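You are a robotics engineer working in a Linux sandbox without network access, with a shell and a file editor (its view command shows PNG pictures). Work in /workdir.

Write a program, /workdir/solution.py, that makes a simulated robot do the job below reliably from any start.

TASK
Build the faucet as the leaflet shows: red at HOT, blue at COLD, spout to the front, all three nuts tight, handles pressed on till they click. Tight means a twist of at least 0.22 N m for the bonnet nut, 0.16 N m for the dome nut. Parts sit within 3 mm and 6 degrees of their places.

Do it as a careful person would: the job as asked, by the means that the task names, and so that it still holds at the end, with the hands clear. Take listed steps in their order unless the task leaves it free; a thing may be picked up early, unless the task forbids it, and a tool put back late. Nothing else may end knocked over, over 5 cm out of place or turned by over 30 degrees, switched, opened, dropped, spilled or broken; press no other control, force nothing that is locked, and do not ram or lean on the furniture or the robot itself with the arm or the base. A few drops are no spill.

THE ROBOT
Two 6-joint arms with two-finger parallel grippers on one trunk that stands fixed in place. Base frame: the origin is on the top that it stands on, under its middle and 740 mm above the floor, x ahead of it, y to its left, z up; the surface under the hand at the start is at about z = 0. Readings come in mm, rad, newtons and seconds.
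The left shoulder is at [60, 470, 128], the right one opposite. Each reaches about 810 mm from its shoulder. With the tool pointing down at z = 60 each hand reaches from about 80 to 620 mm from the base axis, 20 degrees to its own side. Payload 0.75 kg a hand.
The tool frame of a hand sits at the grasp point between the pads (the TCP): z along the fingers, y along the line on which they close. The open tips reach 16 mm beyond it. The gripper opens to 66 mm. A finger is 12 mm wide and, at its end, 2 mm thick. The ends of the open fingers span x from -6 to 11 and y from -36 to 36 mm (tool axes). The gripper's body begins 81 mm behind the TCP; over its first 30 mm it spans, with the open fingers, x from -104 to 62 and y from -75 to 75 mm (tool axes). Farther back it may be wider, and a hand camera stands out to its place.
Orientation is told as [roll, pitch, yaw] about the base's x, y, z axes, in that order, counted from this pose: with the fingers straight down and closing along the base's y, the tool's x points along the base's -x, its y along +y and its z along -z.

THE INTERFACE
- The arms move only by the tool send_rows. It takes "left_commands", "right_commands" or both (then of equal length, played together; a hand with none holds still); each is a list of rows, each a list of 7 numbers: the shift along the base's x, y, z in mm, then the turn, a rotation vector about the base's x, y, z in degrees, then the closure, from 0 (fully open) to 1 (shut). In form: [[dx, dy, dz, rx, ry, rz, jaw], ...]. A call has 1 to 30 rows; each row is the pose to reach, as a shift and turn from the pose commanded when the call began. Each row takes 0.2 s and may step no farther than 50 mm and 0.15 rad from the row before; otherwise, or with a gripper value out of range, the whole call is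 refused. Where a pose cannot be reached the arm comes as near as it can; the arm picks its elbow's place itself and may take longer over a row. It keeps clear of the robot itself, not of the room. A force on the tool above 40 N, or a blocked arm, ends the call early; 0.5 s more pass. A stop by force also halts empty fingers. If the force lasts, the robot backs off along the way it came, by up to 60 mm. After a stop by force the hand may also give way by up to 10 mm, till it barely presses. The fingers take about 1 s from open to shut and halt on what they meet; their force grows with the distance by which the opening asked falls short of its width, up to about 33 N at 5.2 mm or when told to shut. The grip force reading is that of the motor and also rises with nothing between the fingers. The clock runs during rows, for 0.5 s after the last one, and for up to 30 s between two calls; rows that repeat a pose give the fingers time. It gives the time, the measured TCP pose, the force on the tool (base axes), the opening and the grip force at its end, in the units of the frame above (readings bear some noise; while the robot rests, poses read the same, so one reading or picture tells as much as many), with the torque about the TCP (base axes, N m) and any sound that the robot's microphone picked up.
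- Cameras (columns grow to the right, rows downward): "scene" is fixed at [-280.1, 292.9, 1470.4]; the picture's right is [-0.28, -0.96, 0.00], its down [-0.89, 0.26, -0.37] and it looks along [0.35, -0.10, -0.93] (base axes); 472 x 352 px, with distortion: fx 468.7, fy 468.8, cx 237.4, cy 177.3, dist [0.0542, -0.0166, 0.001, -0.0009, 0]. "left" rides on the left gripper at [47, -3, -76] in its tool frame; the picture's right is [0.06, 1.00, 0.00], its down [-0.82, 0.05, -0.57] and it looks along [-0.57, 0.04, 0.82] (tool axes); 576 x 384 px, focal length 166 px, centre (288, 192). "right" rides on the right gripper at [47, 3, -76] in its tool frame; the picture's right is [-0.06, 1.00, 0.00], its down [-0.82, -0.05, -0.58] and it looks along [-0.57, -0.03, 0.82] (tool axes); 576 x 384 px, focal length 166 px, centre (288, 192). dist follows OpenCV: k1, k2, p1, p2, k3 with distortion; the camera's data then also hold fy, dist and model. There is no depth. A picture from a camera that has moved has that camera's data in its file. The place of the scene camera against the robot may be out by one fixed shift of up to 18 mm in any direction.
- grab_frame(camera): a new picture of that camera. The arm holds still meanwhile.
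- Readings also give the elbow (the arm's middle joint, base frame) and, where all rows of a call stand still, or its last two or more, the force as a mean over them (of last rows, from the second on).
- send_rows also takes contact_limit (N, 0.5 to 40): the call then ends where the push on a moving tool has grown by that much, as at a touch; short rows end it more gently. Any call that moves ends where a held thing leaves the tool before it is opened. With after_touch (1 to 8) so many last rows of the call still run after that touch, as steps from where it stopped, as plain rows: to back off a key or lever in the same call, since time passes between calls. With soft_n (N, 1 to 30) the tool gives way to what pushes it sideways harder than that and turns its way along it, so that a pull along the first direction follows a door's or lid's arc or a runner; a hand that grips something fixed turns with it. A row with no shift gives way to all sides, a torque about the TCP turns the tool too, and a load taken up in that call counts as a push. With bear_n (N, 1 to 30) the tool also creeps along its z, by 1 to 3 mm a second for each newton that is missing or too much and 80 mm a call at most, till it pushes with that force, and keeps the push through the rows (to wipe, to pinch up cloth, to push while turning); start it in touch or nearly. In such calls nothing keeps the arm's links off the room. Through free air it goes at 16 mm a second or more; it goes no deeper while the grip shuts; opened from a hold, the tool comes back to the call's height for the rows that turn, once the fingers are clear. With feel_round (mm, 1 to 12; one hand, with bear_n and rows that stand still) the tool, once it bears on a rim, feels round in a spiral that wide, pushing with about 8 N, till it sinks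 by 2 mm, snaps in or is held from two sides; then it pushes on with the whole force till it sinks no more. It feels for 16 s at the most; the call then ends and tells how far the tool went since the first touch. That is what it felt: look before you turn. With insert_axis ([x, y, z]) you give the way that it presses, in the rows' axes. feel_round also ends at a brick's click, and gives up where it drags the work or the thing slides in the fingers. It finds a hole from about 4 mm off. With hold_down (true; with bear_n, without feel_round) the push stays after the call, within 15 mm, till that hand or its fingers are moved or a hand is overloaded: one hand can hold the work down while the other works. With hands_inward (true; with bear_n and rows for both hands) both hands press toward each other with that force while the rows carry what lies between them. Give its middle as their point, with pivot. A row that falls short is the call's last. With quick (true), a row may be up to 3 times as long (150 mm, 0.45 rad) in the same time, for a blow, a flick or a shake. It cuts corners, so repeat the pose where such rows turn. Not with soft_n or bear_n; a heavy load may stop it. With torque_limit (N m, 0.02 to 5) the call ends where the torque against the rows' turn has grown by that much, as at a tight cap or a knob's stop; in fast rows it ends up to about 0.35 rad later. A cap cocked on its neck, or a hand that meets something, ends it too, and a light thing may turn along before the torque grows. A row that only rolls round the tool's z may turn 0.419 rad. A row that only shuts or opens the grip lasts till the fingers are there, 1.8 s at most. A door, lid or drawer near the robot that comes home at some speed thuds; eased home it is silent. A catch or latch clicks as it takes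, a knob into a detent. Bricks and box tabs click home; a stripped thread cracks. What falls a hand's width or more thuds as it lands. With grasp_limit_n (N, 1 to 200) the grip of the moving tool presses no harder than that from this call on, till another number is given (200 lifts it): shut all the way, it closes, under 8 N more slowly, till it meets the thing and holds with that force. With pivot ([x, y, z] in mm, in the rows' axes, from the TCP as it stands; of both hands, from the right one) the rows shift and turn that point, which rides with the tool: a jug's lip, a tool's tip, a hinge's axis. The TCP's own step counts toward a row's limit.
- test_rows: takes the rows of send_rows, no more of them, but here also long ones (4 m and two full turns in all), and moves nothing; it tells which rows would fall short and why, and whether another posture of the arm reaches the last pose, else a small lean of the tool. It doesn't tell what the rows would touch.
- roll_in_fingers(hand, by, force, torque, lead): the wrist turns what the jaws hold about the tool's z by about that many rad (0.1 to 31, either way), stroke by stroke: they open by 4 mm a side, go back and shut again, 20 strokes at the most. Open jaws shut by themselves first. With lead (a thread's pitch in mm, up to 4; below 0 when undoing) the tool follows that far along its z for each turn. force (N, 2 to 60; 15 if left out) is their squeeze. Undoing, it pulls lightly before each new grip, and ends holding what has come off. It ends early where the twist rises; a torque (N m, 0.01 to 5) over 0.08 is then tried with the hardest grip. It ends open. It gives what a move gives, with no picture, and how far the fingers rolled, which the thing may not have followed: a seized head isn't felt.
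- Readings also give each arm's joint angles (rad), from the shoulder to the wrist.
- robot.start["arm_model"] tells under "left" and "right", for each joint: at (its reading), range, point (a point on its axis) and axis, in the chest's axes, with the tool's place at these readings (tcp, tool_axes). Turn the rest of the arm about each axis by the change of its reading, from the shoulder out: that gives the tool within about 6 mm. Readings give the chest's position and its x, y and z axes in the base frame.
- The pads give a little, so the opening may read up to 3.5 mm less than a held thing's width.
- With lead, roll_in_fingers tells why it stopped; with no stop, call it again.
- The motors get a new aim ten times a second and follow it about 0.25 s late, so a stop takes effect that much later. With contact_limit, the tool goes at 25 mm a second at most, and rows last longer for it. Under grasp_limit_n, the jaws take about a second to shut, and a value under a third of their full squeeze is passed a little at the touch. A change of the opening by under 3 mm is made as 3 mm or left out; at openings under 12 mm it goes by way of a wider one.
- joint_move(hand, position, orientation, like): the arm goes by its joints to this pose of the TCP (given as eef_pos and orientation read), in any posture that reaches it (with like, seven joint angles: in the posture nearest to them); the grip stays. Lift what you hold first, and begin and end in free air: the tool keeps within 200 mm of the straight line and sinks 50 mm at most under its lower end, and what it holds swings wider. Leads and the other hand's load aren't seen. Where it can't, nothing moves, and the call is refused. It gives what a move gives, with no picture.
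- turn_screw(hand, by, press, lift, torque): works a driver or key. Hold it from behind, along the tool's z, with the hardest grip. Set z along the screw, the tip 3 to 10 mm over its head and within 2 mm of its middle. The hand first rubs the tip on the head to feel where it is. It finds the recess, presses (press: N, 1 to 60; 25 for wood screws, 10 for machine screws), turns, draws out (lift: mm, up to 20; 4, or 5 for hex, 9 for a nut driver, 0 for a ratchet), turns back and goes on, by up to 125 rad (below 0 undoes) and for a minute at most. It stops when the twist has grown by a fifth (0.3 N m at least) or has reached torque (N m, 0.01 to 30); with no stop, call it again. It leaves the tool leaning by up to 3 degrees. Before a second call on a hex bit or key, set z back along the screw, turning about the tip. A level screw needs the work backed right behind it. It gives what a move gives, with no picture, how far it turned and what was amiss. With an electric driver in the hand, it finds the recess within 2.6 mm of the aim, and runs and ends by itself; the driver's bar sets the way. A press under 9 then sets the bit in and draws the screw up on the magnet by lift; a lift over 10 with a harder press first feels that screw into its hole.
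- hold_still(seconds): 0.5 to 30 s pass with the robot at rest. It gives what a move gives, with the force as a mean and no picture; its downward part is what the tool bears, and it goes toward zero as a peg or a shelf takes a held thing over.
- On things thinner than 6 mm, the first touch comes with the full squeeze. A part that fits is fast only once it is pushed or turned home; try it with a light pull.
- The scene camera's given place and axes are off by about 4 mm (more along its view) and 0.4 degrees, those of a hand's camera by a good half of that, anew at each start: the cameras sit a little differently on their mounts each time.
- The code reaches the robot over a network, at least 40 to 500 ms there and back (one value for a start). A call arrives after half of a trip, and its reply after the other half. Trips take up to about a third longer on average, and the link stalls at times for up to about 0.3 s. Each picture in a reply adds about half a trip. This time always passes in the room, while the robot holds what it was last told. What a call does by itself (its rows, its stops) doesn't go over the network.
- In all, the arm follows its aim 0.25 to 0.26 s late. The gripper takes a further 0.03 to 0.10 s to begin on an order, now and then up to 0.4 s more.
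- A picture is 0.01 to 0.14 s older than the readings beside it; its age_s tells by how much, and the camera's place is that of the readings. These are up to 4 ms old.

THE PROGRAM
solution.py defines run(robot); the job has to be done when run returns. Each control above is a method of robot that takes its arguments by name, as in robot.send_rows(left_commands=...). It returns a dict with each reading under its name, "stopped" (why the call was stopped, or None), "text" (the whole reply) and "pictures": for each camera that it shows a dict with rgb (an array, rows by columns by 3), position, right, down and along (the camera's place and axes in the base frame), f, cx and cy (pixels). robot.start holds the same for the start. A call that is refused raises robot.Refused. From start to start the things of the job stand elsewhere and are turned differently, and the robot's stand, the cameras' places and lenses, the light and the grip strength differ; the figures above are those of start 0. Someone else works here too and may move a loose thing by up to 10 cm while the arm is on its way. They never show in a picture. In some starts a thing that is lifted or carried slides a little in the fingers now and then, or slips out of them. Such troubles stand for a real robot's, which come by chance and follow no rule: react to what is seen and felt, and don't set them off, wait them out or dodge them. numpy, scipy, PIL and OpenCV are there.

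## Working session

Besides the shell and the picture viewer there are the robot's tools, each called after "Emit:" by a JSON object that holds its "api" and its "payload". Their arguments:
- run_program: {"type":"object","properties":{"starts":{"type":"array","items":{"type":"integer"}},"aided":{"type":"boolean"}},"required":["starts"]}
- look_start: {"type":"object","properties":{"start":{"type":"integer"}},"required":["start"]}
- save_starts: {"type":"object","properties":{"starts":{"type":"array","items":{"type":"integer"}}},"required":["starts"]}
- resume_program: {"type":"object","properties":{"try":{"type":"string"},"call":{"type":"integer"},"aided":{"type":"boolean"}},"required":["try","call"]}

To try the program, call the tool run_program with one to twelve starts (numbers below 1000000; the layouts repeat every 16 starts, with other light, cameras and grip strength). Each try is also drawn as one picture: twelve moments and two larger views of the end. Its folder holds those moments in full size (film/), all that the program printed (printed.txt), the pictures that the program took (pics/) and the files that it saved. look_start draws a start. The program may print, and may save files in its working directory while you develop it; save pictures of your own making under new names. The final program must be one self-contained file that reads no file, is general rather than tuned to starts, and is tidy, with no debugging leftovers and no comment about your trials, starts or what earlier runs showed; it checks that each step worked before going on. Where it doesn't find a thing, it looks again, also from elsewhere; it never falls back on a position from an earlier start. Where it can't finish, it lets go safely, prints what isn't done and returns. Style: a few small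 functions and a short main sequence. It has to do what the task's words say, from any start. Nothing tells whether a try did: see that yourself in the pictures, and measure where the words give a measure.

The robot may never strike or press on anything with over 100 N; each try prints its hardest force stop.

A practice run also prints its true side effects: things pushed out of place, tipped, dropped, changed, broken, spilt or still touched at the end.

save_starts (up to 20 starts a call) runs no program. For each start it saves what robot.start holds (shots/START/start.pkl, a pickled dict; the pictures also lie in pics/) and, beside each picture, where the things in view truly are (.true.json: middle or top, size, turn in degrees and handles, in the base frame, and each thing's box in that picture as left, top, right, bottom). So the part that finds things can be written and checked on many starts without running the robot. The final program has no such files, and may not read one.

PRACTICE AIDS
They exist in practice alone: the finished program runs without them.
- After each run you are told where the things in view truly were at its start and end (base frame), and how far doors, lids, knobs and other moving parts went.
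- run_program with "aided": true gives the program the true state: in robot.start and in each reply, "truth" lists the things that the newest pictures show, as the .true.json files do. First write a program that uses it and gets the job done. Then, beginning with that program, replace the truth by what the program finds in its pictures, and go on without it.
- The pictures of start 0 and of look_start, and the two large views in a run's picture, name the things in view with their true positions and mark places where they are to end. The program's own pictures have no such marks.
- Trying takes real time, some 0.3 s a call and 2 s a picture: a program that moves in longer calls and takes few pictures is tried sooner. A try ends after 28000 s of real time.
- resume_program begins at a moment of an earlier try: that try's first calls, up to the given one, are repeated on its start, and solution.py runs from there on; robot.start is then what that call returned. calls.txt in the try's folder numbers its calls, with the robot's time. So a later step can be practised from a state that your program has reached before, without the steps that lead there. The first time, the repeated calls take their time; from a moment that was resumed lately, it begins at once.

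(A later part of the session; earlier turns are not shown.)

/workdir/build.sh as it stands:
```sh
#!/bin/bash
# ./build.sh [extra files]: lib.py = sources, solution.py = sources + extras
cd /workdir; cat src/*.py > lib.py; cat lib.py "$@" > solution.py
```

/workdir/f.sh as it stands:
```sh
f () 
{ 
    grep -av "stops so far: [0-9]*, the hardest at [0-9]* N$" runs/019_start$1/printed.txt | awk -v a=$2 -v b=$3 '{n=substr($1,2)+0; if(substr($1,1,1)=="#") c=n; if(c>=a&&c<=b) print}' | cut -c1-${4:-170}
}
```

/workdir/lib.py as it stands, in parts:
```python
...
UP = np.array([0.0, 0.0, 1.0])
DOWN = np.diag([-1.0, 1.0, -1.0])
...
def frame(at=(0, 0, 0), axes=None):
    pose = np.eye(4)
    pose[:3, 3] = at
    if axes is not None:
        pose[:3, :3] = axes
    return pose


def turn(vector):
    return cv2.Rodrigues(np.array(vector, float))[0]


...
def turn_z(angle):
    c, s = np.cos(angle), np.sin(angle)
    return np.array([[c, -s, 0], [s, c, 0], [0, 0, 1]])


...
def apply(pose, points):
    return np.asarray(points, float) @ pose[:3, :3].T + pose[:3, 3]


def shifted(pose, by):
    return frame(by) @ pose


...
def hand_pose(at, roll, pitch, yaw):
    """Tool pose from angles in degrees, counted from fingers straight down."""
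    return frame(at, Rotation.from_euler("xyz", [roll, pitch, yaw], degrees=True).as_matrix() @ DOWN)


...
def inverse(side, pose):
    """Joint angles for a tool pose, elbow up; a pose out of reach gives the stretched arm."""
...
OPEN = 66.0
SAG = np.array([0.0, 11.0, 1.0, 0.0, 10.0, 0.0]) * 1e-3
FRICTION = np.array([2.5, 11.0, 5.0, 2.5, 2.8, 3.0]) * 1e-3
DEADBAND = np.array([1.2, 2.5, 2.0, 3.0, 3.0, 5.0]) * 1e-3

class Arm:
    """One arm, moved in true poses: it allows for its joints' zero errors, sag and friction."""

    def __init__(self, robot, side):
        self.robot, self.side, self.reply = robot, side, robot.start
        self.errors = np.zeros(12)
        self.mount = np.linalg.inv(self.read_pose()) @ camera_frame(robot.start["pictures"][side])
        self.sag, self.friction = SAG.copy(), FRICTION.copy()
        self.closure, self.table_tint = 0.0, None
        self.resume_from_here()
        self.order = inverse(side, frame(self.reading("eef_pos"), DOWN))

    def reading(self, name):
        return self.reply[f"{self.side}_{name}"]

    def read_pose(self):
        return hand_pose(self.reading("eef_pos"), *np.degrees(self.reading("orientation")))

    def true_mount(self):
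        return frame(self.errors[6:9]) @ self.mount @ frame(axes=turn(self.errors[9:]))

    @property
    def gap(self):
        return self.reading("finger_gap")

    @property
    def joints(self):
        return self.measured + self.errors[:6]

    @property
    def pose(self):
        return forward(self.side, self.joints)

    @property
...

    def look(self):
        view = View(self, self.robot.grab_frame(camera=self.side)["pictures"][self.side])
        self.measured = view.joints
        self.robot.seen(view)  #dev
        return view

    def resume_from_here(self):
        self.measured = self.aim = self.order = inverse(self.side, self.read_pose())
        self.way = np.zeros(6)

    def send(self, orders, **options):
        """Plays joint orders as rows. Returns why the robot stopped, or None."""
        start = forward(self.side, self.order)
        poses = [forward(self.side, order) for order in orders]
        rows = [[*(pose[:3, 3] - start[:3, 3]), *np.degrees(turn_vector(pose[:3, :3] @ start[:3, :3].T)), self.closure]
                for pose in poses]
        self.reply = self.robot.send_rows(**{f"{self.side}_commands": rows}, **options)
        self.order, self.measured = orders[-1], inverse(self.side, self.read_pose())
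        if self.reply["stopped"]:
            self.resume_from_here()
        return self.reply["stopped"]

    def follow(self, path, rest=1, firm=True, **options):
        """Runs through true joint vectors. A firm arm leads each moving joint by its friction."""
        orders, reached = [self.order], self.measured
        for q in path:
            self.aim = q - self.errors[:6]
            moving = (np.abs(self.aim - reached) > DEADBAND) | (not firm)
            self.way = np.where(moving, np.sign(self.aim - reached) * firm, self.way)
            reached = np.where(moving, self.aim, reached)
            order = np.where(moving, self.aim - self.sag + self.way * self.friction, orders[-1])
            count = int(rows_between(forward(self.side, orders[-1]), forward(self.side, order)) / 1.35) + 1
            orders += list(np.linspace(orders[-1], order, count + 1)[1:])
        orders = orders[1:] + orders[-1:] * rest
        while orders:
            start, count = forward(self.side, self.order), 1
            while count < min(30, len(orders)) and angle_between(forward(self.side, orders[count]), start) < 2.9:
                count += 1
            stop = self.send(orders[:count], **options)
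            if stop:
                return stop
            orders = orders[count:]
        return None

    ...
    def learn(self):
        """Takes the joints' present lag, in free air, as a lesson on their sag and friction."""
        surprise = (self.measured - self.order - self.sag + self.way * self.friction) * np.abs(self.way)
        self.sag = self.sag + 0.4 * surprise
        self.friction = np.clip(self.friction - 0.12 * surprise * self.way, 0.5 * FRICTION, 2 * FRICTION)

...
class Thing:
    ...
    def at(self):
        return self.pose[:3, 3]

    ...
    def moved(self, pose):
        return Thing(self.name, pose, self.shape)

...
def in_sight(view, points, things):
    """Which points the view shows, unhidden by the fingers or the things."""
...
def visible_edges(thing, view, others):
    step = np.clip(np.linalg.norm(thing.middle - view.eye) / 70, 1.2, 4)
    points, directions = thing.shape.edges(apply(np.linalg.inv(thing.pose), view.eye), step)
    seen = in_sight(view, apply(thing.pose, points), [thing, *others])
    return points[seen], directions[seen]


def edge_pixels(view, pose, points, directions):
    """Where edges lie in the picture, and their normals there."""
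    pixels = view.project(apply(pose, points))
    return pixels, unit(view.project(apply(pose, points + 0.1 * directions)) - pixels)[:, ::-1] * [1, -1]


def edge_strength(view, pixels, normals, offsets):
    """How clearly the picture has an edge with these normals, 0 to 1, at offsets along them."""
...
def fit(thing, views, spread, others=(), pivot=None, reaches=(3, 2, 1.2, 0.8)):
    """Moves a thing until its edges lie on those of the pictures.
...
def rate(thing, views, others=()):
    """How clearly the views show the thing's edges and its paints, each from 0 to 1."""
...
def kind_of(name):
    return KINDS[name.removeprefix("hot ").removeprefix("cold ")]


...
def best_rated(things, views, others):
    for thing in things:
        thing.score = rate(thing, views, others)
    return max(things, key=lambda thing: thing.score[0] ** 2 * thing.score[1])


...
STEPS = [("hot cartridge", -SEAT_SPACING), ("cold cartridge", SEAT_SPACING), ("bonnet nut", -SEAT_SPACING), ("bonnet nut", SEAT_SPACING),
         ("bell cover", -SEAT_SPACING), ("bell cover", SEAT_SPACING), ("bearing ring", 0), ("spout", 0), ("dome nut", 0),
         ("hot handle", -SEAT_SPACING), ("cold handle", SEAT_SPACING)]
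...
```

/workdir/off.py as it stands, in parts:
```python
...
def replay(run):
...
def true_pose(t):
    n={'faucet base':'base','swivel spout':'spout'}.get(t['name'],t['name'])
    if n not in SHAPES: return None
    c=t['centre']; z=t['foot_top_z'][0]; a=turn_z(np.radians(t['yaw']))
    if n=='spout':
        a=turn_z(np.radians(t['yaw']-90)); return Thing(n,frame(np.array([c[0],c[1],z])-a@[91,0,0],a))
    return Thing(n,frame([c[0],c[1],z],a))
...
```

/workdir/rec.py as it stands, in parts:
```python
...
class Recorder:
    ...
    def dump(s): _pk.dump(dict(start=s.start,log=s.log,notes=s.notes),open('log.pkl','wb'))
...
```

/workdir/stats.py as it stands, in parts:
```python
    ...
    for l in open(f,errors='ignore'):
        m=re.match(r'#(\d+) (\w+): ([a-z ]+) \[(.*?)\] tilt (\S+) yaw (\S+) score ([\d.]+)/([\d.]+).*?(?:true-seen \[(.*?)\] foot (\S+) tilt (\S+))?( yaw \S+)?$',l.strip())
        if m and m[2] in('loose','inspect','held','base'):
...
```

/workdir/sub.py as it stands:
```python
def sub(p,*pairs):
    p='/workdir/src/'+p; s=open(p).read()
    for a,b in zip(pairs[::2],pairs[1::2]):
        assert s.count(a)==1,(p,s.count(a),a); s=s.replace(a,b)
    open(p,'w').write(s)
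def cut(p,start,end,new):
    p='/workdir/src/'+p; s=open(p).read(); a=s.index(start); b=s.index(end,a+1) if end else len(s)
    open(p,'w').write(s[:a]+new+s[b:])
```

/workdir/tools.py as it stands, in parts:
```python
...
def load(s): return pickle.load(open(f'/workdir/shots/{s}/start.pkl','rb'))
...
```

```bash
cd /workdir; for s in 33 34 36 44 41; do echo == $s; grep -a "handle" runs/019_start$s/printed.txt | grep -av "^#[0-9]* survey\|truly" | cut -c1-200 | awk 'NR<=24' | sed -e 's/score//; s/true-seen/ts/' ; grep -a "base:" runs/019_start$s/printed.txt | tail -1| cut -c1-150; done 2>&1 | cut -c1-190 | head -90
```

```text
== 33
#627 move: hot handle right cost 6.1 at [ 484.3 -165.7   23.1] to [160. -20.  -0.] tilts 0 0 cpu 101
#630 loose: hot handle [ 483.7 -166.     0.2] tilt 0 yaw -53.5  0.81/0.92 ts [-0.7  3.  -0.2] foot 0 tilt 0 yaw -54
#632 loose: hot handle [ 483.7 -166.    -0.1] tilt 0 yaw -53.9  0.82/0.93 ts [-0.7  3.   0.1] foot 0 tilt 0 yaw -54
#638 held: hot handle [ 485.7 -167.1   52.4] tilt 0 yaw -53.7  0.81/0.89 hand [ 1.3 -0.1 23.5] ts [-1.6  2.2  1.6] foot 54 tilt 0 yaw -53
#640 held: hot handle [159.4 -20.4  44.1] tilt 1 yaw -143.7  0.83/0.87 hand [ 1.3 -0.1 23.5] ts [-3.3  1.6  2.9] foot 46 tilt 1 yaw -143
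#649 move: hot handle left cost 5.5 at [161.1 -20.5  23. ] to [354.5 267.7  92.4] tilts 0 0 cpu 102
#652 loose: hot handle [161.  -19.9  -0.1] tilt 0 yaw -54.9  0.79/0.90 ts [-1.   1.9  0.1] foot 0 tilt 0 yaw -144
#654 loose: hot handle [161.  -19.9  -0.2] tilt 0 yaw -54.0  0.80/0.90 ts [-1.   1.9  0.2] foot 0 tilt 0 yaw -144
#662 held: hot handle [159.3 -19.4  46. ] tilt 0 yaw -54.3  0.82/0.89 hand [ 1.7  0.1 24. ] ts [-2.3  1.5  2. ] foot 47 tilt 1 yaw -144
#664 held: hot handle [354.  264.8 127.7] tilt 0 yaw -2.2  0.83/0.90 hand [ 2.   0.2 23.5] ts [-3.   2.2  1.3] foot 128 tilt 1 yaw -92
#667 held: hot handle [354.5 267.3 113.7] tilt 0 yaw -1.7  0.83/0.89 hand [ 2.5  0.2 22.9] ts [-3.5  2.7  0.3] foot 113 tilt 2 yaw -91
#674 held: hot handle [355.  267.6  94. ] tilt 0 yaw -2.3  0.84/0.90 hand [ 2.5  0.2 22.9] ts [-3.   2.5  0. ] foot 94 tilt 1 yaw -92
#679 inspect: hot handle [354.2 267.3  95.3] tilt 1 yaw 176.7  0.76/0.90 ts [-2.1  2.8 -2.3] foot 93 tilt 0 yaw -92
#695 inspect: hot handle [355.1 267.4  92.4] tilt 0 yaw 177.1  0.75/0.89 ts [-3.1  2.7 -0.4] foot 92 tilt 0 yaw -92
#695 move: cold handle left cost 8.7 at [327.5 -90.8  22.7] to [347.   64.3  91.6] tilts 15 15 cpu 106
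#698 loose: cold handle [330.3 -93.4   0.6] tilt 0 yaw 177.3  0.85/0.96 ts [-2.3  2.4 -0.6] foot 0 tilt 0 yaw -2
#700 loose: cold handle [330.2 -93.4   0.7] tilt 0 yaw 177.4  0.84/0.95 ts [-2.2  2.4 -0.7] foot 0 tilt 0 yaw -2
#708 held: cold handle [329.3 -95.1  43.7] tilt 1 yaw 176.9  0.86/0.88 hand [-2.9  0.  25.9] ts [-2.5  2.3  0.3] foot 44 tilt 0 yaw -3
#711 held: cold handle [349.5  67.2 126.8] tilt 1 yaw 88.9  0.86/0.94 hand [-2.3  0.  24.6] ts [-2.3  2.1 -1.8] foot 125 tilt 0 yaw -91
#717 held: cold handle [345.   64.3 113.2] tilt 0 yaw 87.6  0.85/0.94 hand [-2.2  0.  24.4] ts [-2.1  2.7 -2.2] foot 110 tilt 1 yaw -92
#720 held: cold handle [345.3  63.8 113.6] tilt 0 yaw 87.6  0.85/0.94 hand [-2.2  0.  24.4] ts [-2.4  2.2 -1.6] foot 111 tilt 1 yaw -92
#727 held: cold handle [346.4  64.3  95.4] tilt 0 yaw 88.0  0.84/0.94 hand [-2.2  0.  24.4] ts [-2.4  2.6 -1.4] foot 93 tilt 2 yaw -92
#732 inspect: cold handle [346.3  64.6  92.8] tilt 0 yaw 177.9  0.79/0.94 ts [-2.3  2.3  0.2] foot 93 tilt 0 yaw -92
#750 inspect: cold handle [345.8  63.9  93. ] tilt 0 yaw 178.1  0.79/0.94 ts [-1.7  3.1 -1. ] foot 92 tilt 0 yaw -92
#752 base: base [350.3 165.9   0.3] tilt 0 yaw -92.3 score 0.71/0.84 true-seen [ -2.3   2.1 -19.8] foot 0 tilt 0 yaw -92
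== 34
#593 move: hot handle right cost 6.1 at [ 455.8 -154.5   23.1] to [240.   0.  -0.] tilts 0 0 cpu 103
#596 loose: hot handle [ 455.5 -153.7    0.2] tilt 0 yaw 111.5  0.82/0.89 ts [-4.5 -5.3 -0.2] foot 0 tilt 0 yaw -70
#598 loose: hot handle [ 455.1 -153.6    0.5] tilt 0 yaw 111.9  0.81/0.90 ts [-4.1 -5.4 -0.5] foot 0 tilt 0 yaw -70
#604 held: hot handle [ 454.6 -155.1   48.6] tilt 1 yaw 112.0  0.79/0.88 hand [ 0.9 -0.1 21.5] ts [-4.7 -4.9 -0.6] foot 47 tilt 1 yaw -68
#606 held: hot handle [238.3   0.6  37.3] tilt 0 yaw 20.6  0.81/0.85 hand [ 0.9 -0.1 21.7] ts [-4.3 -2.7  0.7] foot 38 tilt 1 yaw -160
#613 move: hot handle left cost 5.5 at [238.6   0.1  23. ] to [ 12.6 255.1  92.3] tilts 0 0 cpu 104
#616 loose: hot handle [237.8  -1.2  -0.1] tilt 0 yaw 109.2  0.85/0.83 ts [-3.8 -1.8  0.1] foot 0 tilt 0 yaw -161
#618 loose: hot handle [237.7  -1.2  -0.6] tilt 0 yaw 109.1  0.82/0.86 ts [-3.7 -1.8  0.6] foot 0 tilt 0 yaw -161
#626 held: hot handle [239.2  -1.   42.6] tilt 5 yaw 107.9  0.80/0.81 hand [-1.1  0.  26.2] ts [-5.  -0.4  4.5] foot 43 tilt 7 yaw -162
#629 held: hot handle [ 11.8 255.1 128.6] tilt 1 yaw -84.2  0.82/0.77 hand [-1.7  0.  27.3] ts [2.  0.8 7.4] foot 131 tilt 7 yaw 6
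#633 held: hot handle [ 11.9 256.  111.3] tilt 0 yaw -84.4  0.82/0.77 hand [-1.9  0.  27.6] ts [2.  1.1 7.7] foot 115 tilt 6 yaw 6
#641 held: hot handle [ 11.  257.8  91.5] tilt 1 yaw -85.3  0.80/0.77 hand [-1.9  0.  27.6] ts [0.9 0.2 7.5] foot 95 tilt 6 yaw 5
#646 inspect: hot handle [ 11.7 255.5  91.1] tilt 0 yaw -79.5  0.85/0.78 ts [-0.6  2.6  1.9] foot 93 tilt 0 yaw 9
#660 inspect: hot handle [ 13.  255.1  92.2] tilt 0 yaw -79.4  0.85/0.75 ts [-2.1  3.  -0.2] foot 92 tilt 0 yaw 10
#660 move: cold handle left cost 8.7 at [429.2 -16.5  22.8] to [214.2 277.6  89.7] tilts 15 15 cpu 108
#662 loose: cold handle [432.3 -18.8   1. ] tilt 0 yaw 125.6  0.87/0.94 ts [-4.3 -3.2 -1. ] foot 0 tilt 0 yaw -55
#664 loose: cold handle [432.7 -19.    1.5] tilt 0 yaw 124.9  0.85/0.95 ts [-4.7 -3.  -1.5] foot 0 tilt 0 yaw -55
#672 held: cold handle [436.5 -23.7  50.6] tilt 8 yaw 124.3  0.86/0.90 hand [ 0.8 -0.2 28.5] ts [-3.8 -2.5 -1.5] foot 43 tilt 8 yaw -56
#674 held: cold handle [211.9 278.4 123.1] tilt 2 yaw -83.2  0.83/0.89 hand [ 0.9 -0.3 28.4] ts [ 1.6 -0.6 -1.1] foot 121 tilt 2 yaw 96
#680 held: cold handle [214.5 275.8 110.6] tilt 0 yaw -84.1  0.84/0.89 hand [ 0.5 -0.3 29.2] ts [ 0.5 -0.8  0.4] foot 110 tilt 1 yaw 96
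#686 held: cold handle [213.  277.9 113.7] tilt 0 yaw -84.2  0.84/0.89 hand [ 0.8 -0.3 28.7] ts [ 1.  -0.9 -0.7] foot 112 tilt 2 yaw 96
#692 held: cold handle [213.9 275.3 112.5] tilt 0 yaw -84.1  0.84/0.88 hand [ 0.9 -0.4 28.4] ts [ 1.1 -0.3 -1.5] foot 110 tilt 1 yaw 96
#699 held: cold handle [213.7 275.8  94. ] tilt 0 yaw -84.2  0.83/0.88 hand [ 0.8 -0.4 28.5] ts [ 0.4 -0.8 -1. ] foot 92 tilt 1 yaw 95
#704 inspect: cold handle [214.5 275.   92.4] tilt 0 yaw -83.8  0.83/0.88 ts [-0.5  0.   0.6] foot 93 tilt 0 yaw 96
#716 base: base [113.8 265.3  -0.9] tilt 0 yaw 5.4 score 0.73/0.88 true-seen [ -0.8   0.7 -18.6] foot 0 tilt 0 yaw 5
== 36
#605 move: hot handle right cost 6.1 at [ 294.6 -156.4   23. ] to [140. -20.  -0.] tilts 0 0 cpu 148
#608 loose: hot handle [ 294.9 -156.8    0.2] tilt 0 yaw 14.2  0.83/0.90 ts [-0.9 -0.2 -0.2] foot 0 tilt 0 yaw -76
#610 loose: hot handle [ 295.  -156.7    0.3] tilt 0 yaw 14.0  0.83/0.92 ts [-1.  -0.3 -0.3] foot 0 tilt 0 yaw -76
#617 held: hot handle [ 295.  -157.1   51.9] tilt 0 yaw 14.5  0.82/0.90 hand [ 1.4 -0.1 25.4] ts [-1.  -0.9  2.1] foot 53 tilt 0 yaw -76
#619 held: hot handle [136.4 -18.8  36.5] tilt 1 yaw -75.8  0.81/0.87 hand [ 1.1 -0.1 26.2] ts [-0.5  1.7  3.5] foot 39 tilt 1 yaw -166
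#625 move: hot handle left cost 5.5 at [141.8 -19.1  23. ] to [328.9 253.   92.8] tilts 0 0 cpu 149
#628 loose: hot handle [138.8 -16.2   0.1] tilt 0 yaw 12.5  0.81/0.89 ts [ 1.2 -1.8 -0.1] foot 0 tilt 0 yaw -167
#630 loose: hot handle [139.1 -16.3  -0.3] tilt 0 yaw 12.6  0.79/0.88 ts [ 0.9 -1.7  0.3] foot 0 tilt 0 yaw -167
#638 held: hot handle [136.1 -14.4  47.8] tilt 0 yaw 11.9  0.80/0.87 hand [ 1.4  0.1 24.2] ts [-0.1 -1.5  2.2] foot 50 tilt 0 yaw -168
#640 held: hot handle [326.9 255.7 126.4] tilt 0 yaw 82.7  0.81/0.88 hand [ 1.7  0.2 24. ] ts [ 1.1 -2.6  1.6] foot 127 tilt 1 yaw -97
#645 held: hot handle [328.6 253.8 113.1] tilt 0 yaw 82.7  0.81/0.88 hand [ 1.7  0.2 24. ] ts [ 1.4 -2.8  0.9] foot 114 tilt 0 yaw -97
#652 held: hot handle [328.3 253.9  95.1] tilt 0 yaw 82.9  0.82/0.87 hand [ 2.2  0.3 23.3] ts [ 1.7 -3.   0.9] foot 96 tilt 0 yaw -97
#657 inspect: hot handle [328.4 253.3  95.2] tilt 1 yaw 172.3  0.74/0.87 ts [ 1.7 -2.2 -2.2] foot 93 tilt 0 yaw -96
#669 inspect: hot handle [328.6 253.4  94.3] tilt 1 yaw 173.4  0.75/0.89 ts [ 1.5 -1.3 -2.3] foot 92 tilt 0 yaw -97
#669 move: cold handle right cost 8.0 at [452.  -55.7  22.7] to [303.1  52.2  92.2] tilts 15 15 cpu 153
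#673 loose: cold handle [453.8 -54.7   0.8] tilt 0 yaw 68.8  0.87/0.95 ts [ 1.2 -1.3 -0.8] foot 0 tilt 0 yaw -111
#675 loose: cold handle [453.4 -54.9   1.3] tilt 0 yaw 69.2  0.86/0.95 ts [ 1.6 -1.1 -1.3] foot 0 tilt 0 yaw -111
#682 held: cold handle [449.9 -55.1  52.2] tilt 1 yaw 69.0  0.86/0.91 hand [-2.6  0.  19.6] ts [ 2.  -1.  -2.2] foot 47 tilt 4 yaw -111
#684 held: cold handle [297.   56.3 118.2] tilt 1 yaw 83.4  0.85/0.91 hand [-2.3  0.1 19.1] ts [ 1.9 -0.5 -1.2] foot 113 tilt 5 yaw -97
#690 held: cold handle [301.6  50.4 116.6] tilt 0 yaw 82.5  0.81/0.89 hand [-2.2  0.1 19.2] ts [ 2.4 -0.4 -1.6] foot 111 tilt 6 yaw -98
#696 held: cold handle [300.3  49.8 100.8] tilt 0 yaw 82.6  0.82/0.88 hand [-2.2  0.1 19.1] ts [ 2.6  0.2 -1.8] foot 95 tilt 6 yaw -98
#703 inspect: cold handle [302.4  51.6  94.5] tilt 0 yaw 175.8  0.80/0.90 ts [ 1.6 -1.7 -1.5] foot 93 tilt 0 yaw -94
#721 inspect: cold handle [302.4  51.1  92.5] tilt 0 yaw 175.1  0.80/0.91 ts [ 1.6 -1.1 -0.5] foot 92 tilt 0 yaw -95
#723 base: base [316.4 152.6   0.2] tilt 0 yaw -97.4 score 0.64/0.93 true-seen [  0.6  -1.6 -19.7] foot 0 tilt 0 yaw -98
== 44
#584 move: hot handle right cost 6.2 at [ 377.7 -190.1   23.2] to [160. -40.  -0.] tilts 0 0 cpu 97
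#587 loose: hot handle [ 376.6 -190.4    0. ] tilt 0 yaw 17.4  0.83/0.90 ts [-1.6 -1.6 -0. ] foot 0 tilt 0 yaw -74
#589 loose: hot handle [ 376.4 -190.7   -0.2] tilt 0 yaw 16.8  0.82/0.90 ts [-1.4 -1.3  0.2] foot 0 tilt 0 yaw -74
#597 held: hot handle [ 375.8 -189.7   54.3] tilt 0 yaw 17.8  0.82/0.89 hand [ 1.5 -0.  23.9] ts [-1.7 -2.2  1.7] foot 55 tilt 1 yaw -72
#599 held: hot handle [157.3 -37.   38.9] tilt 1 yaw -72.4  0.81/0.85 hand [ 1.3 -0.1 24.6] ts [-2.3 -0.3  1.1] foot 39 tilt 2 yaw -163
#605 move: hot handle left cost 5.5 at [160.4 -40.1  23. ] to [355.1 273.   92.3] tilts 0 0 cpu 98
#608 loose: hot handle [158.8 -37.5  -0.1] tilt 0 yaw 14.5  0.79/0.91 ts [-0.8 -1.5  0.1] foot 0 tilt 0 yaw -165
#610 loose: hot handle [158.5 -37.1  -1.1] tilt 0 yaw 14.2  0.79/0.87 ts [-0.5 -1.9  1.1] foot 0 tilt 0 yaw -165
#618 held: hot handle [156.4 -36.9  44.8] tilt 0 yaw 14.4  0.79/0.84 hand [ 0.8  0.1 25.8] ts [-2.4 -0.2  6.2] foot 51 tilt 0 yaw -166
#620 held: hot handle [354.9 271.6 126.1] tilt 0 yaw 88.4  0.80/0.87 hand [ 0.9  0.1 25.5] ts [-1.9 -1.6  2.9] foot 128 tilt 1 yaw -92
#622 held: hot handle [354.3 272.8 113. ] tilt 1 yaw 87.7  0.80/0.87 hand [ 1.   0.1 25.3] ts [-1.4 -1.8  2. ] foot 115 tilt 1 yaw -92
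#627 held: hot handle [353.  271.4 112.5] tilt 0 yaw 88.1  0.82/0.88 hand [ 1.2  0.1 24.9] ts [-1.  -1.4  2.5] foot 114 tilt 1 yaw -92
```

```bash
cd /workdir; . ./f.sh; f 33 312 345 200; echo; f 42 345 372 200; echo ...; f 42 470 560 200 | head -50
```

```text
#313 base: base [350.8 165.5   0.7] tilt 0 yaw -92.3 score 0.72/0.68 true-seen [ -2.8   2.5 -20.2] foot 0 tilt 0 yaw -92
#313 inspect: bell cover [354.6 267.5  59.5] tilt 1 yaw 177.7 score 0.75/0.97 true-seen [-3.6  2.3  0.5] foot 60 tilt 0 yaw -157

#313 move: bell cover left cost 4.3 at [244.    0.3  25. ] to [346.7  64.   60.7] tilts 0 0 cpu 69
#315 loose: bell cover [244.3   0.    0.8] tilt 0 yaw 0.0 score 0.79/0.98 true-seen [-2.3  2.  -0.8] foot 0 tilt 0 yaw 92
#317 loose: bell cover [244.7   0.3   0.6] tilt 0 yaw 0.0 score 0.64/1.00 true-seen [-2.7  1.7 -0.6] foot 0 tilt 0 yaw 92
#323 shut: [244.8   0.9  25.7] miss [0.1 0.6 0.1] F [ 1.2 -2.6  6.7] Tz 0.01 q6 1.42 gap 43.2
#324  !! stopped in row 6 (left hand): the held thing left the tool; the commanded pose is now the measured one
Mishap with the bell cover: stopped in row 6 (left hand): the held thing left the tool; the commanded pose is now the measured one

#332 move: bell cover left cost 4.3 at [244.1  -0.1  25.1] to [346.7  64.   60.7] tilts 0 0 cpu 71
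#335 loose: bell cover [244.    0.    0.7] tilt 0 yaw 0.0 score 0.82/0.99 true-seen [-2.   2.  -0.7] foot 0 tilt 0 yaw 92
#337 loose: bell cover [244.5   0.3   0.7] tilt 0 yaw 0.0 score 0.68/1.00 true-seen [-2.5  1.7 -0.7] foot 0 tilt 0 yaw 92
#341 shut: [244.1   1.1  25.3] miss [-0.4  0.8 -0.4] F [-2.   3.   5.3] Tz -0.04 q6 1.41 gap 43.2
#343 held: bell cover [244.2  -0.4  48.2] tilt 0 yaw -0.0 score 0.71/0.99 hand [-1.2 -0.  25.1] true-seen [-2.2  2.4 -0.2] foot 48 tilt 0 yaw 92

#346 loose: bell cover [284.9 -84.4  -0.6] tilt 0 yaw 0.0 score 0.77/0.90 true-seen [-1.9  0.4  0.6] foot 0 tilt 0 yaw -75
#348 loose: bell cover [284.6 -84.3  -1. ] tilt 0 yaw 0.0 score 0.76/0.92 true-seen [-1.6  0.3  1. ] foot 0 tilt 0 yaw -75
#354 shut: [287.4 -87.4  27.5] miss [ 2.8 -6.2  3.9] F [ 0.9 -1.2  2.7] Tz -0.02 q6 -2.68 gap 41.6
#356 held: bell cover [285.1 -81.   38.7] tilt 2 yaw -0.3 score 0.79/0.86 hand [-9.7  0.3 27.5] true-seen [-2.3  0.4  2.3] foot 40 tilt 1 yaw -75
#357  !! stopped in row 5 (left hand): the held thing left the tool; the commanded pose is now the measured one
Mishap with the bell cover: stopped in row 5 (left hand): the held thing left the tool; the commanded pose is now the measured one

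#365 move: bell cover right cost 8.3 at [ 583.  -120.5   24.7] to [240.   0.  -0.] tilts 15 15 cpu 84
#369 loose: bell cover [ 585.3 -117.2    0.6] tilt 0 yaw 0.0 score 0.79/1.00 true-seen [-3.3 -0.8 -0.6] foot 0 tilt 0 yaw -102
#371 loose: bell cover [ 585.8 -117.2    1. ] tilt 0 yaw 0.0 score 0.79/0.99 true-seen [-3.8 -0.8 -1. ] foot 0 tilt 0 yaw -102
...
#471 loose: bearing ring [269.2 422.1  20.8] tilt 0 yaw 0.0 score 0.89/0.93 true-seen [-3.2  0.9 -0.8] foot 20 tilt 0 yaw -86
#477 shut: [268.2 422.6  33.8] miss [-1.   0.4 -1. ] F [-3.   0.6  8. ] Tz -0.01 q6 -2.05 gap 37.3
#479 held: bearing ring [272.6 421.4  74.2] tilt 1 yaw 0.0 score 0.78/0.79 hand [ 0.2  0.1 15. ] true-seen [-2.5  0.6  0.8] foot 75 tilt 1 yaw -86
#480  !! heard: thud stopped in row 16 (left hand): the held thing left the tool; the commanded pose is now the measured one
Mishap with the bearing ring: stopped in row 16 (left hand): the held thing left the tool; the commanded pose is now the measured one

#487 move: bearing ring left cost 6.3 at [287.9 306.7  18. ] to [219.3 160.5  66.5] tilts 0 0 cpu 96
#490 loose: bearing ring [288.3 306.9   0.9] tilt 0 yaw 0.0 score 0.92/0.96 true-seen [-2.2  1.1 -0.9] foot 0 tilt 180 yaw -108
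#492 loose: bearing ring [288.4 306.9   0.8] tilt 0 yaw 0.0 score 0.92/0.96 true-seen [-2.4  1.1 -0.8] foot 0 tilt 180 yaw -108
#499 shut: [291.  305.6  20.6] miss [ 2.6 -1.4  1.8] F [ 0.6  0.2 -3.3] Tz 0.01 q6 -2.19 gap 0.0
Mishap with the bearing ring: the fingers do not hold it
Mishap with the bearing ring: no hand can bring the bearing ring to its place
Mishap with the bearing ring: no hand can bring the bearing ring to its place
Mishap with the bearing ring: no hand can bring the bearing ring to its place
Mishap with the bearing ring: no hand can bring the bearing ring to its place
Mishap with the bearing ring: no hand can bring the bearing ring to its place
Not done: the bearing ring could not be fitted
peak MB 285 cpu 150
```

```bash
cd /workdir; cat > /tmp/e1.py <<'E'
from sub import *
sub('b_arm.py',
'''SAG = np.array([0.0, 11.0, 1.0, 0.0, 10.0, 0.0]) * 1e-3
''','',
'''class Arm:
''','''def droop(q):
    """How far the joints hang from their orders under the arm's weight."""
    return np.array([0.0, 2 + 20 * np.sin(q[1]), 1.5, 0.0, 9.5, 0.0]) * 1e-3


class Arm:
''',
'''        self.sag, self.friction = SAG.copy(), FRICTION.copy()
        self.closure, self.table_tint = 0.0, None
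''','''        self.sag, self.friction = np.array([0, 0.005, 0, 0, 0, 0]), FRICTION.copy()
        self.closure, self.table_tint, self.setbacks = 0.0, None, []
''',
'''        self.measured = self.aim = self.order = inverse(self.side, self.read_pose())
        self.way = np.zeros(6)
''','''        self.measured = self.aim = inverse(self.side, self.read_pose())
        self.order, self.way = self.measured - droop(self.measured), np.zeros(6)
''',
'''        if self.reply["stopped"]:
            self.resume_from_here()
        return self.reply["stopped"]
''','''        stop = self.reply["stopped"] or next((key for key in self.reply if "out of reach" in key), None)
        if stop:
            self.resume_from_here()
        return stop
''',
'self.aim - self.sag + self.way','self.aim - droop(q) - self.sag + self.way',
'(self.measured - self.order - self.sag +','(self.measured - self.order - droop(self.measured) - self.sag +',
'''    def look(self):''','''    @property
    def push(self):
        return self.reading("contact_force")[2]

    def look(self):''')
E
./py /tmp/e1.py; cat > /tmp/sag.py <<'E'
from lib import *
import pickle,glob
np.set_printoptions(precision=1,suppress=True,linewidth=200)
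# free-air lag before the first stop, against posture
X=[];Y=[]
for f in sorted(glob.glob('runs/019*/log.pkl')):
    if 'start32' in f: continue
    D=pickle.load(open(f,'rb')); cmd={s:frame(D['start'][s+'_eef_pos'],DOWN) for s in('left','right')}
    prev={s:inverse(s,cmd[s]) for s in cmd}; y=[];x=[]
    for n,kw,r in D['log']:
        if n!='send_rows': continue
        if r['stopped']: break
        s='left' if 'left_commands' in kw else 'right'; rows=kw[s+'_commands']; row=rows[-1]
        cmd[s]=frame(cmd[s][:3,3]+row[:3],turn(np.radians(row[3:6]))@cmd[s][:3,:3])
        q=inverse(s,cmd[s]); m=inverse(s,hand_pose(r[s+'_eef_pos'],*np.degrees(r[s+'_orientation'])))
        d=q-prev[s]; prev[s]=q
        if s=='left' and abs(d[1])>0.04: x.append((1,np.sin(q[1]),np.sign(d[1]))); y.append((m-q)[1]*1e3)
    c=np.linalg.lstsq(np.array(x),np.array(y),rcond=None)[0]; print(f[5:16],len(y),c,np.std(np.array(y)-np.array(x)@c).round(1))
E
./build.sh; ./py /tmp/sag.py; sed -n 1,30p tools.py
```

```text
019_start33 27 [  8.   16.8 -10.9] 6.8
019_start34 30 [10.6 20.2 -9.9] 8.3
019_start36 31 [  6.6  14.9 -10.1] 5.8
019_start38 32 [ 12.7  19.3 -10.8] 7.8
019_start39 32 [  6.5  18.8 -10.4] 7.7
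019_start40 27 [ 8.5 15.5 -9.9] 7.4
019_start41 34 [  5.   17.2 -10.3] 9.4
019_start42 42 [ 10.5  20.2 -11.6] 6.0
019_start44 28 [  9.   14.3 -10.5] 6.2
019_start46 48 [  4.5  23.9 -12.1] 7.5
019_start47 56 [ 11.2  13.3 -10.9] 5.4
import pickle, json, glob, numpy as np, cv2
def load(s): return pickle.load(open(f'/workdir/shots/{s}/start.pkl','rb'))
def truth(s):
    out=[]
    for c in ('scene','left','right'):
        for t in json.load(open(f'/workdir/shots/{s}/pics/000_{c}.true.json'))['things']:
            if not any(o['name']==t['name'] and o['centre']==t['centre'] for o in out): out.append(t)
    return out
def save(name,rgb): cv2.imwrite(f'/workdir/v/{name}.png',np.ascontiguousarray(rgb[...,::-1]))
def sheet(ims,cols,scale=1):
    ims=[cv2.resize(i,None,fx=scale,fy=scale,interpolation=cv2.INTER_CUBIC) if scale!=1 else i for i in ims]
    h=max(i.shape[0] for i in ims); w=max(i.shape[1] for i in ims)
    rows=(len(ims)+cols-1)//cols
    o=np.zeros((rows*h,cols*w,3),np.uint8)
    for k,i in enumerate(ims):
        o[k//cols*h:k//cols*h+i.shape[0],k%cols*w:k%cols*w+i.shape[1]]=i
    return o
def proj(c,P):
    d=np.asarray(P,float)-c['position']
    x=d@c['right'];y=d@c['down'];z=d@c['along']
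    x=x/z;y=y/z
    if 'dist' in c:
        k1,k2,p1,p2,k3=c['dist'];r=x*x+y*y;s=1+k1*r+k2*r*r+k3*r**3
        x,y=x*s+2*p1*x*y+p2*(r+2*x*x),y*s+p1*(r+2*y*y)+2*p2*x*y
    return np.stack([c['cx']+c['f']*x,c['cy']+c.get('fy',c['f'])*y],-1)
def topview(c,z=0,x0=-150,x1=800,y0=-400,y1=800,res=2):
    X,Y=np.meshgrid(np.arange(x1,x0,-res),np.arange(y1,y0,-res),indexing='ij')
    uv=proj(c,np.stack([X,Y,X*0+z],-1)).astype(np.float32)
    return cv2.remap(c['rgb'],uv[...,0],uv[...,1],cv2.INTER_CUBIC)
```

```bash
cd /workdir; cat > /tmp/insp.py <<'E'
from off import *
import sys,collections
R=collections.defaultdict(list)
def covered(part,view,others):
    tot=np.array([0,1e-3])
    for o in others:
        if np.linalg.norm((o.middle-part.middle)[:2])>o.shape.size+10: continue
        p,d=visible_edges(o,view,[x for x in others if x is not o])
        if len(p)<3: continue
        hid=~in_sight(view,apply(o.pose,p),[part])
        if hid.sum()>2:
            s=edge_strength(view,*edge_pixels(view,o.pose,p[hid],d[hid]),np.array([-0.7,0,0.7])).max(1); tot+=[s.sum(),len(s)]
    return tot[0]/tot[1],int(tot[1])
def seen_at(part,view,others):
    kind=kind_of(part.name)
    starts=[shifted(part.pose,l*UP) for l in np.arange(0,kind.entry-kind.home+4,4)]
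    spread=[0.7,0.7,2,0.02,0.02,0.1*(kind.turns<24)]
    return best_rated([fit(part.moved(s),[view],spread,others,frame(s[:3,3])) for s in starts],[view],others)
for run in sys.argv[1:]:
    D,arms,views=replay(run); V={v.call:v for v in views}; base=None
    for n in D['notes']:
        if n[1]!='fit': continue
        _,_,tag,call,name,pose,score=n
        if tag=='base': base=Thing('base',pose)
        if tag!='inspect': continue
        x=apply(np.linalg.inv(base.pose),pose[:3,3])[0]
        k=next(i for i,(nm,xx) in enumerate(STEPS) if nm==name and abs(xx-x)<30)
        P=[Thing(nm,base.pose@frame((xx,0,kind_of(nm).home),turn_z(-np.pi/2))) for nm,xx in STEPS]
        v=V[call]; others=[base]+P[:k]
        if name=='spout' and call>D['notes'][-1][0]-5: continue
        me=Thing(name,pose); s=rate(me,[v],others); R[name.split()[-1]+name[:2]*('nut' in name),1].append((*s,*covered(me,v,others),run[-2:],call))
        nx=next((i for i in range(k+1,len(STEPS)) if STEPS[i][1]==STEPS[k][1]),None)
        if nx and abs(pose[2,3]-P[k].at[2])<3:
            others=[base]+P[:k+1]; me=seen_at(P[nx],v,others); nm=me.name
            R[nm.split()[-1]+nm[:2]*('nut' in nm),0].append((*me.score,*covered(me,v,others),run[-2:],call))
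        v.__dict__.pop('paints',None); v.__dict__.pop('slopes',None)
pickle.dump(dict(R),open('/tmp/R.pkl','wb'))
np.set_printoptions(precision=2)
for k in sorted(R):
    a=np.array([r[:4] for r in R[k]]); P=lambda x:np.percentile(x,[0,10,50,90,100])
    print(k,len(a),'edge',P(a[:,0]),'paint',P(a[:,1]),'hid',P(a[:,2]),'e-h',P(a[:,0]-a[:,2]),'n',int(np.median(a[:,3])))
E
time ./py /tmp/insp.py $(ls runs | grep 019 | grep -v 32)
```

```text
('cartridge', 1) 28 edge [0.44 0.52 0.7  0.79 0.85] paint [0.13 0.22 0.64 0.74 0.79] hid [0.19 0.23 0.3  0.39 0.47] e-h [0.22 0.27 0.36 0.48 0.5 ] n 35
('cover', 0) 28 edge [0.41 0.45 0.52 0.59 0.61] paint [0.   0.02 0.06 0.33 0.5 ] hid [0.49 0.7  0.79 0.82 0.86] e-h [-0.34 -0.33 -0.28 -0.17 -0.06] n 102
('cover', 1) 14 edge [0.6  0.63 0.75 0.8  0.83] paint [0.55 0.69 0.92 0.99 0.99] hid [0.45 0.49 0.53 0.57 0.57] e-h [0.09 0.1  0.19 0.3  0.38] n 96
('handle', 0) 14 edge [0.28 0.28 0.32 0.35 0.36] paint [0.03 0.08 0.16 0.3  0.3 ] hid [0.53 0.57 0.7  0.78 0.85] e-h [-0.51 -0.47 -0.38 -0.24 -0.18] n 88
('handle', 1) 44 edge [0.74 0.76 0.78 0.8  0.85] paint [0.75 0.85 0.88 0.91 0.95] hid [0.23 0.25 0.28 0.4  0.52] e-h [0.33 0.41 0.5  0.53 0.53] n 101
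('nutbo', 0) 28 edge [0.38 0.39 0.49 0.53 0.56] paint [0.07 0.12 0.42 0.48 0.53] hid [0.39 0.4  0.64 0.79 0.86] e-h [-0.34 -0.28 -0.17  0.01  0.07] n 79
('nutbo', 1) 39 edge [0.5  0.74 0.81 0.83 0.87] paint [0.43 0.72 0.8  0.91 0.94] hid [0.35 0.45 0.51 0.57 0.64] e-h [-0.14  0.2   0.29  0.36  0.41] n 83
('nutdo', 0) 5 edge [0.34 0.35 0.37 0.4  0.4 ] paint [0.14 0.14 0.15 0.35 0.45] hid [0.72 0.73 0.76 0.81 0.82] e-h [-0.42 -0.42 -0.39 -0.38 -0.37] n 148
('nutdo', 1) 14 edge [0.63 0.64 0.71 0.8  0.83] paint [0.87 0.88 0.97 0.99 0.99] hid [0.37 0.38 0.42 0.5  0.53] e-h [0.19 0.22 0.29 0.39 0.41] n 113
('ring', 1) 5 edge [0.71 0.73 0.81 0.84 0.85] paint [0.8  0.82 0.91 0.95 0.96] hid [0.75 0.77 0.84 0.87 0.88] e-h [-0.17 -0.11 -0.02  0.03  0.04] n 14
('spout', 0) 5 edge [0.26 0.27 0.38 0.46 0.49] paint [0.15 0.16 0.33 0.38 0.38] hid [0.64 0.7  0.82 0.86 0.87] e-h [-0.56 -0.51 -0.38 -0.37 -0.37] n 59
('spout', 1) 10 edge [0.65 0.67 0.71 0.77 0.78] paint [0.86 0.89 0.97 0.98 0.99] hid [0.24 0.24 0.3  0.4  0.4 ] e-h [0.32 0.33 0.41 0.47 0.51] n 85
real	0m33.169s
user	0m32.468s
sys	0m0.512s
```

```bash
cd /workdir; cat > /tmp/insp2.py <<'E'
from off import *
import sys,collections
R=collections.defaultdict(list); B=[]
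def seen_at(part,view,others,xy,tl):
    kind=kind_of(part.name)
    starts=[shifted(part.pose,l*UP) for l in np.arange(0,kind.entry-kind.home+4,4)]
    spread=[xy,xy,2,tl,tl,0.1*(kind.turns<24)]
    return best_rated([fit(part.moved(s),[view],spread,others,frame(s[:3,3])) for s in starts],[view],others)
for run in sys.argv[1:]:
    D,arms,views=replay(run); V={v.call:v for v in views}; base=None; cnt=0
    for n in D['notes']:
        if n[1]!='fit': continue
        _,_,tag,call,name,pose,score=n
        if tag=='base': base=Thing('base',pose); B.append((score[0],score[1],pose[2,3],run,call))
        if tag!='inspect': continue
        cnt+=1
        if cnt>20: break
        x=apply(np.linalg.inv(base.pose),pose[:3,3])[0]
        k=next(i for i,(nm,xx) in enumerate(STEPS) if nm==name and abs(xx-x)<30)
        P=[Thing(nm,base.pose@frame((xx,0,kind_of(nm).home),turn_z(-np.pi/2))) for nm,xx in STEPS]
        v=V[call]; others=[base]+P[:k]
        T=[t for t in v.truth if t['name']=={'spout':'swivel spout'}.get(name,name)]
        if not T: continue
        t=min(T,key=lambda t:np.linalg.norm(np.array(t['centre'])-P[k].middle)); tl=t['foot_top_z'][0]-kind_of(name).home
        R[name.split()[-1]+name[:2]*('nut' in name)].append([seen_at(P[k],v,others,*a).at[2]-P[k].at[2]-tl for a in((0.7,0.02),(0.06,0.02),(0.06,0.002))])
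        v.__dict__.pop('paints',None); v.__dict__.pop('slopes',None)
for k in sorted(R):
    a=np.array(R[k]); print(k,len(a),*[np.percentile(a[:,j],[0,10,50,90,100]) for j in range(3)])
np.set_printoptions(precision=2)
a=np.array([b[:3] for b in B]); print(np.percentile(a,[0,1,5,50,95,100],axis=0).T); print(sorted(B)[:12])
E
time ./py /tmp/insp2.py $(ls runs | grep 019 | grep -v 32)
```

```text
cartridge 28 [-2.2 -1.5 -0.8  0.1  0.9] [-2.3 -1.8 -0.9 -0.4  1.4] [-2.3 -1.7 -1.1 -0.4  0.5]
cover 14 [-1.4 -1.2 -0.4  0.8  2.1] [-2.2 -1.5 -0.1  0.9  3.1] [-2.3 -1.7 -0.3  0.8  3.1]
handle 21 [-1.3 -0.6  0.9  3.1  3.7] [-1.5 -1.4  0.6  1.6  2.8] [-1.5 -1.4  0.5  1.9  2.7]
nutbo 39 [-4.1 -2.6 -1.3  0.1  1.4] [-3.9 -1.7 -0.9  0.3  1.5] [-3.9 -1.8 -0.9  0.5  1.7]
nutdo 14 [-7.4 -6.5 -2.5  0.8  1.7] [-5.6 -3.7 -2.3  0.9  1.5] [-5.9 -3.8 -2.4  0.8  1.6]
ring 5 [-1.3 -0.8  0.5  1.8  2.3] [-1.7 -0.9  0.7  1.3  1.5] [-1.8 -0.9  0.5  1.   1.1]
spout 14 [ 5.3  6.   8.  23.6 26.9] [ 5.1  6.3  7.7 23.2 26.9] [ 4.7  5.4  7.6 18.1 21.8]
[[ 0.59  0.61  0.63  0.72  0.8   0.84]
 [ 0.49  0.55  0.68  0.81  0.89  0.94]
 [-3.1  -2.34 -1.76  0.11  1.33  2.03]]
[(np.float64(0.5912546233287579), np.float64(0.758020047190407), np.float64(0.8349325029661259), '019_start36', 328), (np.float64(0.5945972489485264), np.float64(0.8111124422773549), np.float64(0.47568790728499266), '019_start36', 242), (np.float64(0.5958392120995472), np.float64(0.8309105962955657), np.float64(0.8178052860992011), '019_start36', 282), (np.float64(0.5986889532689289), np.float64(0.8196215651430342), np.float64(0.30997550544969954), '019_start36', 271), (np.float64(0.6000081237446542), np.float64(0.6691713017049117), np.float64(0.5360524823258004), '019_start36', 322), (np.float64(0.6018018506703309), np.float64(0.7173100553479983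), np.float64(1.232828109708521), '019_start42', 66), (np.float64(0.6072675636743045), np.float64(0.801765812841746), np.float64(0.5936092251668157), '019_start36', 260), (np.float64(0.6117370195211609), np.float64(0.7391912673958013), np.float64(-1.6308250513043134), '019_start33', 521), (np.float64(0.612798589273199), np.float64(0.7630457090015651), np.float64(-0.07935654867806363), '019_start33', 509), (np.float64(0.6132570587362876), np.float64(0.7232330785594435), np.float64(1.361762351871036), '019_start42', 101), (np.float64(0.6157626386399461), np.float64(0.8436675720556913), np.float64(-0.42599073486667294), '019_start44', 238), (np.float64(0.6162761055949821), np.float64(0.6826102652098163), np.float64(-1.5415641904413349), '019_start34', 388)]
real	1m55.843s
user	1m54.338s
sys	0m0.603s
```

```bash
cd /workdir; grep -a "inspect: spout" runs/019_start*/printed.txt | cut -c10-170; grep -a "^#[0-9]* \(base\|stroke\|inspect\)\|Mishap\|Not done" runs/019_start40/printed.txt | tail -22 | cut -c1-170
```

```text
start33/printed.txt:#475 inspect: spout [350.8 165.8  93.8] tilt 3 yaw 177.0 score 0.73/0.98 true-seen [-4.1  2.2 -2.5] foot 75 tilt 6 yaw -93
start33/printed.txt:#496 inspect: spout [351.1 166.4  69.9] tilt 1 yaw 177.8 score 0.71/0.97 true-seen [-3.6  2.6  0.2] foot 63 tilt 2 yaw -92
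start33/printed.txt:#752 inspect: spout [350.8 166.2  71.4] tilt 0 yaw 178.3 score 0.59/0.94 true-seen [-4.   3.2 -2.7] foot 63 tilt 2 yaw -92
start34/printed.txt:#418 inspect: spout [113.  264.4  89. ] tilt 2 yaw -82.8 score 0.77/0.86 true-seen [-0.9 -1.7  0.1] foot 76 tilt 5 yaw 6
start34/printed.txt:#437 inspect: spout [113.2 264.9  68.1] tilt 1 yaw -83.6 score 0.78/0.90 true-seen [ 0.2 -0.9  2.1] foot 63 tilt 2 yaw 6
start34/printed.txt:#716 inspect: spout [113.4 265.4  70.1] tilt 1 yaw -83.0 score 0.74/0.90 true-seen [-2.2  0.1 -0.7] foot 63 tilt 2 yaw 6
start36/printed.txt:#444 inspect: spout [316.4 153.1  97.3] tilt 3 yaw 174.1 score 0.69/0.97 true-seen [-0.8 -0.  -5.4] foot 70 tilt 9 yaw -97
start36/printed.txt:#464 inspect: spout [316.7 152.9  71.2] tilt 1 yaw 173.0 score 0.67/0.98 true-seen [ 1.2 -0.8 -0.9] foot 63 tilt 2 yaw -97
start36/printed.txt:#723 inspect: spout [316.1 152.6  68.6] tilt 1 yaw 173.2 score 0.61/0.93 true-seen [ 0.8 -0.1  1.7] foot 63 tilt 2 yaw -98
start41/printed.txt:#486 inspect: spout [377.8 157.9  98.1] tilt 3 yaw 178.4 score 0.69/0.99 true-seen [ 5.  -1.2 -7. ] foot 70 tilt 8 yaw -91
start41/printed.txt:#508 inspect: spout [378.4 158.6  71.8] tilt 1 yaw 177.1 score 0.74/0.95 true-seen [ 6.9 -0.8 -1.7] foot 64 tilt 2 yaw -93
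start44/printed.txt:#427 inspect: spout [351.7 170.9  87.1] tilt 1 yaw 177.8 score 0.72/0.99 true-seen [-2.1 -0.9 -1.6] foot 75 tilt 4 yaw -92
start44/printed.txt:#445 inspect: spout [352.7 171.1  69.3] tilt 1 yaw 178.4 score 0.65/0.98 true-seen [-2.3 -2.9  0.8] foot 63 tilt 2 yaw -91
start44/printed.txt:#708 inspect: spout [353.4 172.2  70.5] tilt 1 yaw 178.9 score 0.55/0.77 true-seen [-3.1 -1.9 -0.8] foot 63 tilt 2 yaw -91
#193 base: base [370.1 169.7   0.7] tilt 0 yaw -89.3 score 0.73/0.78 true-seen [ -1.1   0.3 -20.2] foot 0 tilt 0 yaw -89
#201 base: base [370.1 170.    0.3] tilt 0 yaw -89.2 score 0.77/0.78 true-seen [ -1.1  -0.  -19.8] foot 0 tilt 0 yaw -89
#205 base: base [370.3 169.9   0.9] tilt 0 yaw -89.3 score 0.75/0.81 true-seen [ -1.3   0.1 -20.4] foot 0 tilt 0 yaw -89
#212 base: base [370.1 169.6   0.7] tilt 0 yaw -89.3 score 0.78/0.84 true-seen [ -1.1   0.4 -20.2] foot 0 tilt 0 yaw -89
#217 base: base [370.1 169.3  -0.2] tilt 0 yaw -89.3 score 0.76/0.81 true-seen [ -1.1   0.7 -19.3] foot 0 tilt 0 yaw -89
#217 inspect: bonnet nut [371.7  68.1  68.5] tilt 0 yaw -179.3 score 0.82/0.80 true-seen [-1.7 -0.2  2.5] foot 71 tilt 0 yaw 20
#220 base: base [369.6 169.9  -0.7] tilt 0 yaw -89.3 score 0.70/0.82 true-seen [ -0.6   0.1 -18.8] foot 0 tilt 0 yaw -89
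#225 stroke grip: [370.7  69.2  85.3] miss [-0.2  0.9 -1.5] F [ 1.8 -1.5  0.3] Tz 0.01 q6 -2.85 gap 33.0
#227 stroke: [365.8  68.5  84.4] miss [-5.1  0.2 -2.4] F [-0.3 -0.1 -0.3] Tz 0.04 q6 2.84 gap 33.0 5.69
#232 base: base [367.  170.3  -0.1] tilt 0 yaw -90.5 score 0.64/0.82 true-seen [ -1.   -0.3 -19.4] foot 0 tilt 0 yaw -91
#234 stroke grip: [364.9  69.   87. ] miss [-1.1  0.3 -0.4] F [-0.9 -0.4 -3.3] Tz -0.02 q6 -2.85 gap 33.0
#239 stroke: [362.1  69.2  85.5] miss [-3.9  0.5 -1.9] F [-0.8  1.6 -0.2] Tz 0.03 q6 2.84 gap 32.8 11.39
#244 base: base [364.3 171.   -0.2] tilt 0 yaw -91.6 score 0.63/0.82 true-seen [ -0.3   0.  -19.3] foot 0 tilt 0 yaw -92
#246 stroke grip: [361.4  70.4  87.5] miss [-0.   1.   0.2] F [ 0.4 -1.6 -1.4] Tz 0.01 q6 -2.85 gap 32.8
#250 stroke: [357.9  69.8  86.9] miss [-3.5  0.4 -0.4] F [-5.7  7.2  0.3] Tz 0.08 q6 2.84 gap 32.2 17.08
#255 base: base [362.6 171.6  -0.3] tilt 0 yaw -92.6 score 0.65/0.83 true-seen [ -0.6  -0.6 -19.2] foot 0 tilt 0 yaw -93
#260 stroke grip: [357.8  71.3  85.4] miss [-0.2  1.2 -1.8] F [-2.7  2.2  4. ] Tz 0.05 q6 -2.85 gap 32.5
#269 stroke: [349.4  69.8  85.2] miss [-0.2  0.2  0. ] F [ 1.  -2.8 -6.9] Tz 0.39 q6 -0.18 gap 32.5 19.74
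#276 base: base [358.9 172.6  -0.4] tilt 0 yaw -93.0 score 0.64/0.81 true-seen [ -2.9  -0.6 -19.1] foot 0 tilt 0 yaw -95
#276 inspect: bonnet nut [353.4  71.1  65.2] tilt 0 yaw 177.0 score 0.50/0.55 true-seen [-6.5 -0.1  0.8] foot 66 tilt 0 yaw -26
Mishap with the bonnet nut: it is not on its place
Not done: the bonnet nut is nowhere to be seen
```

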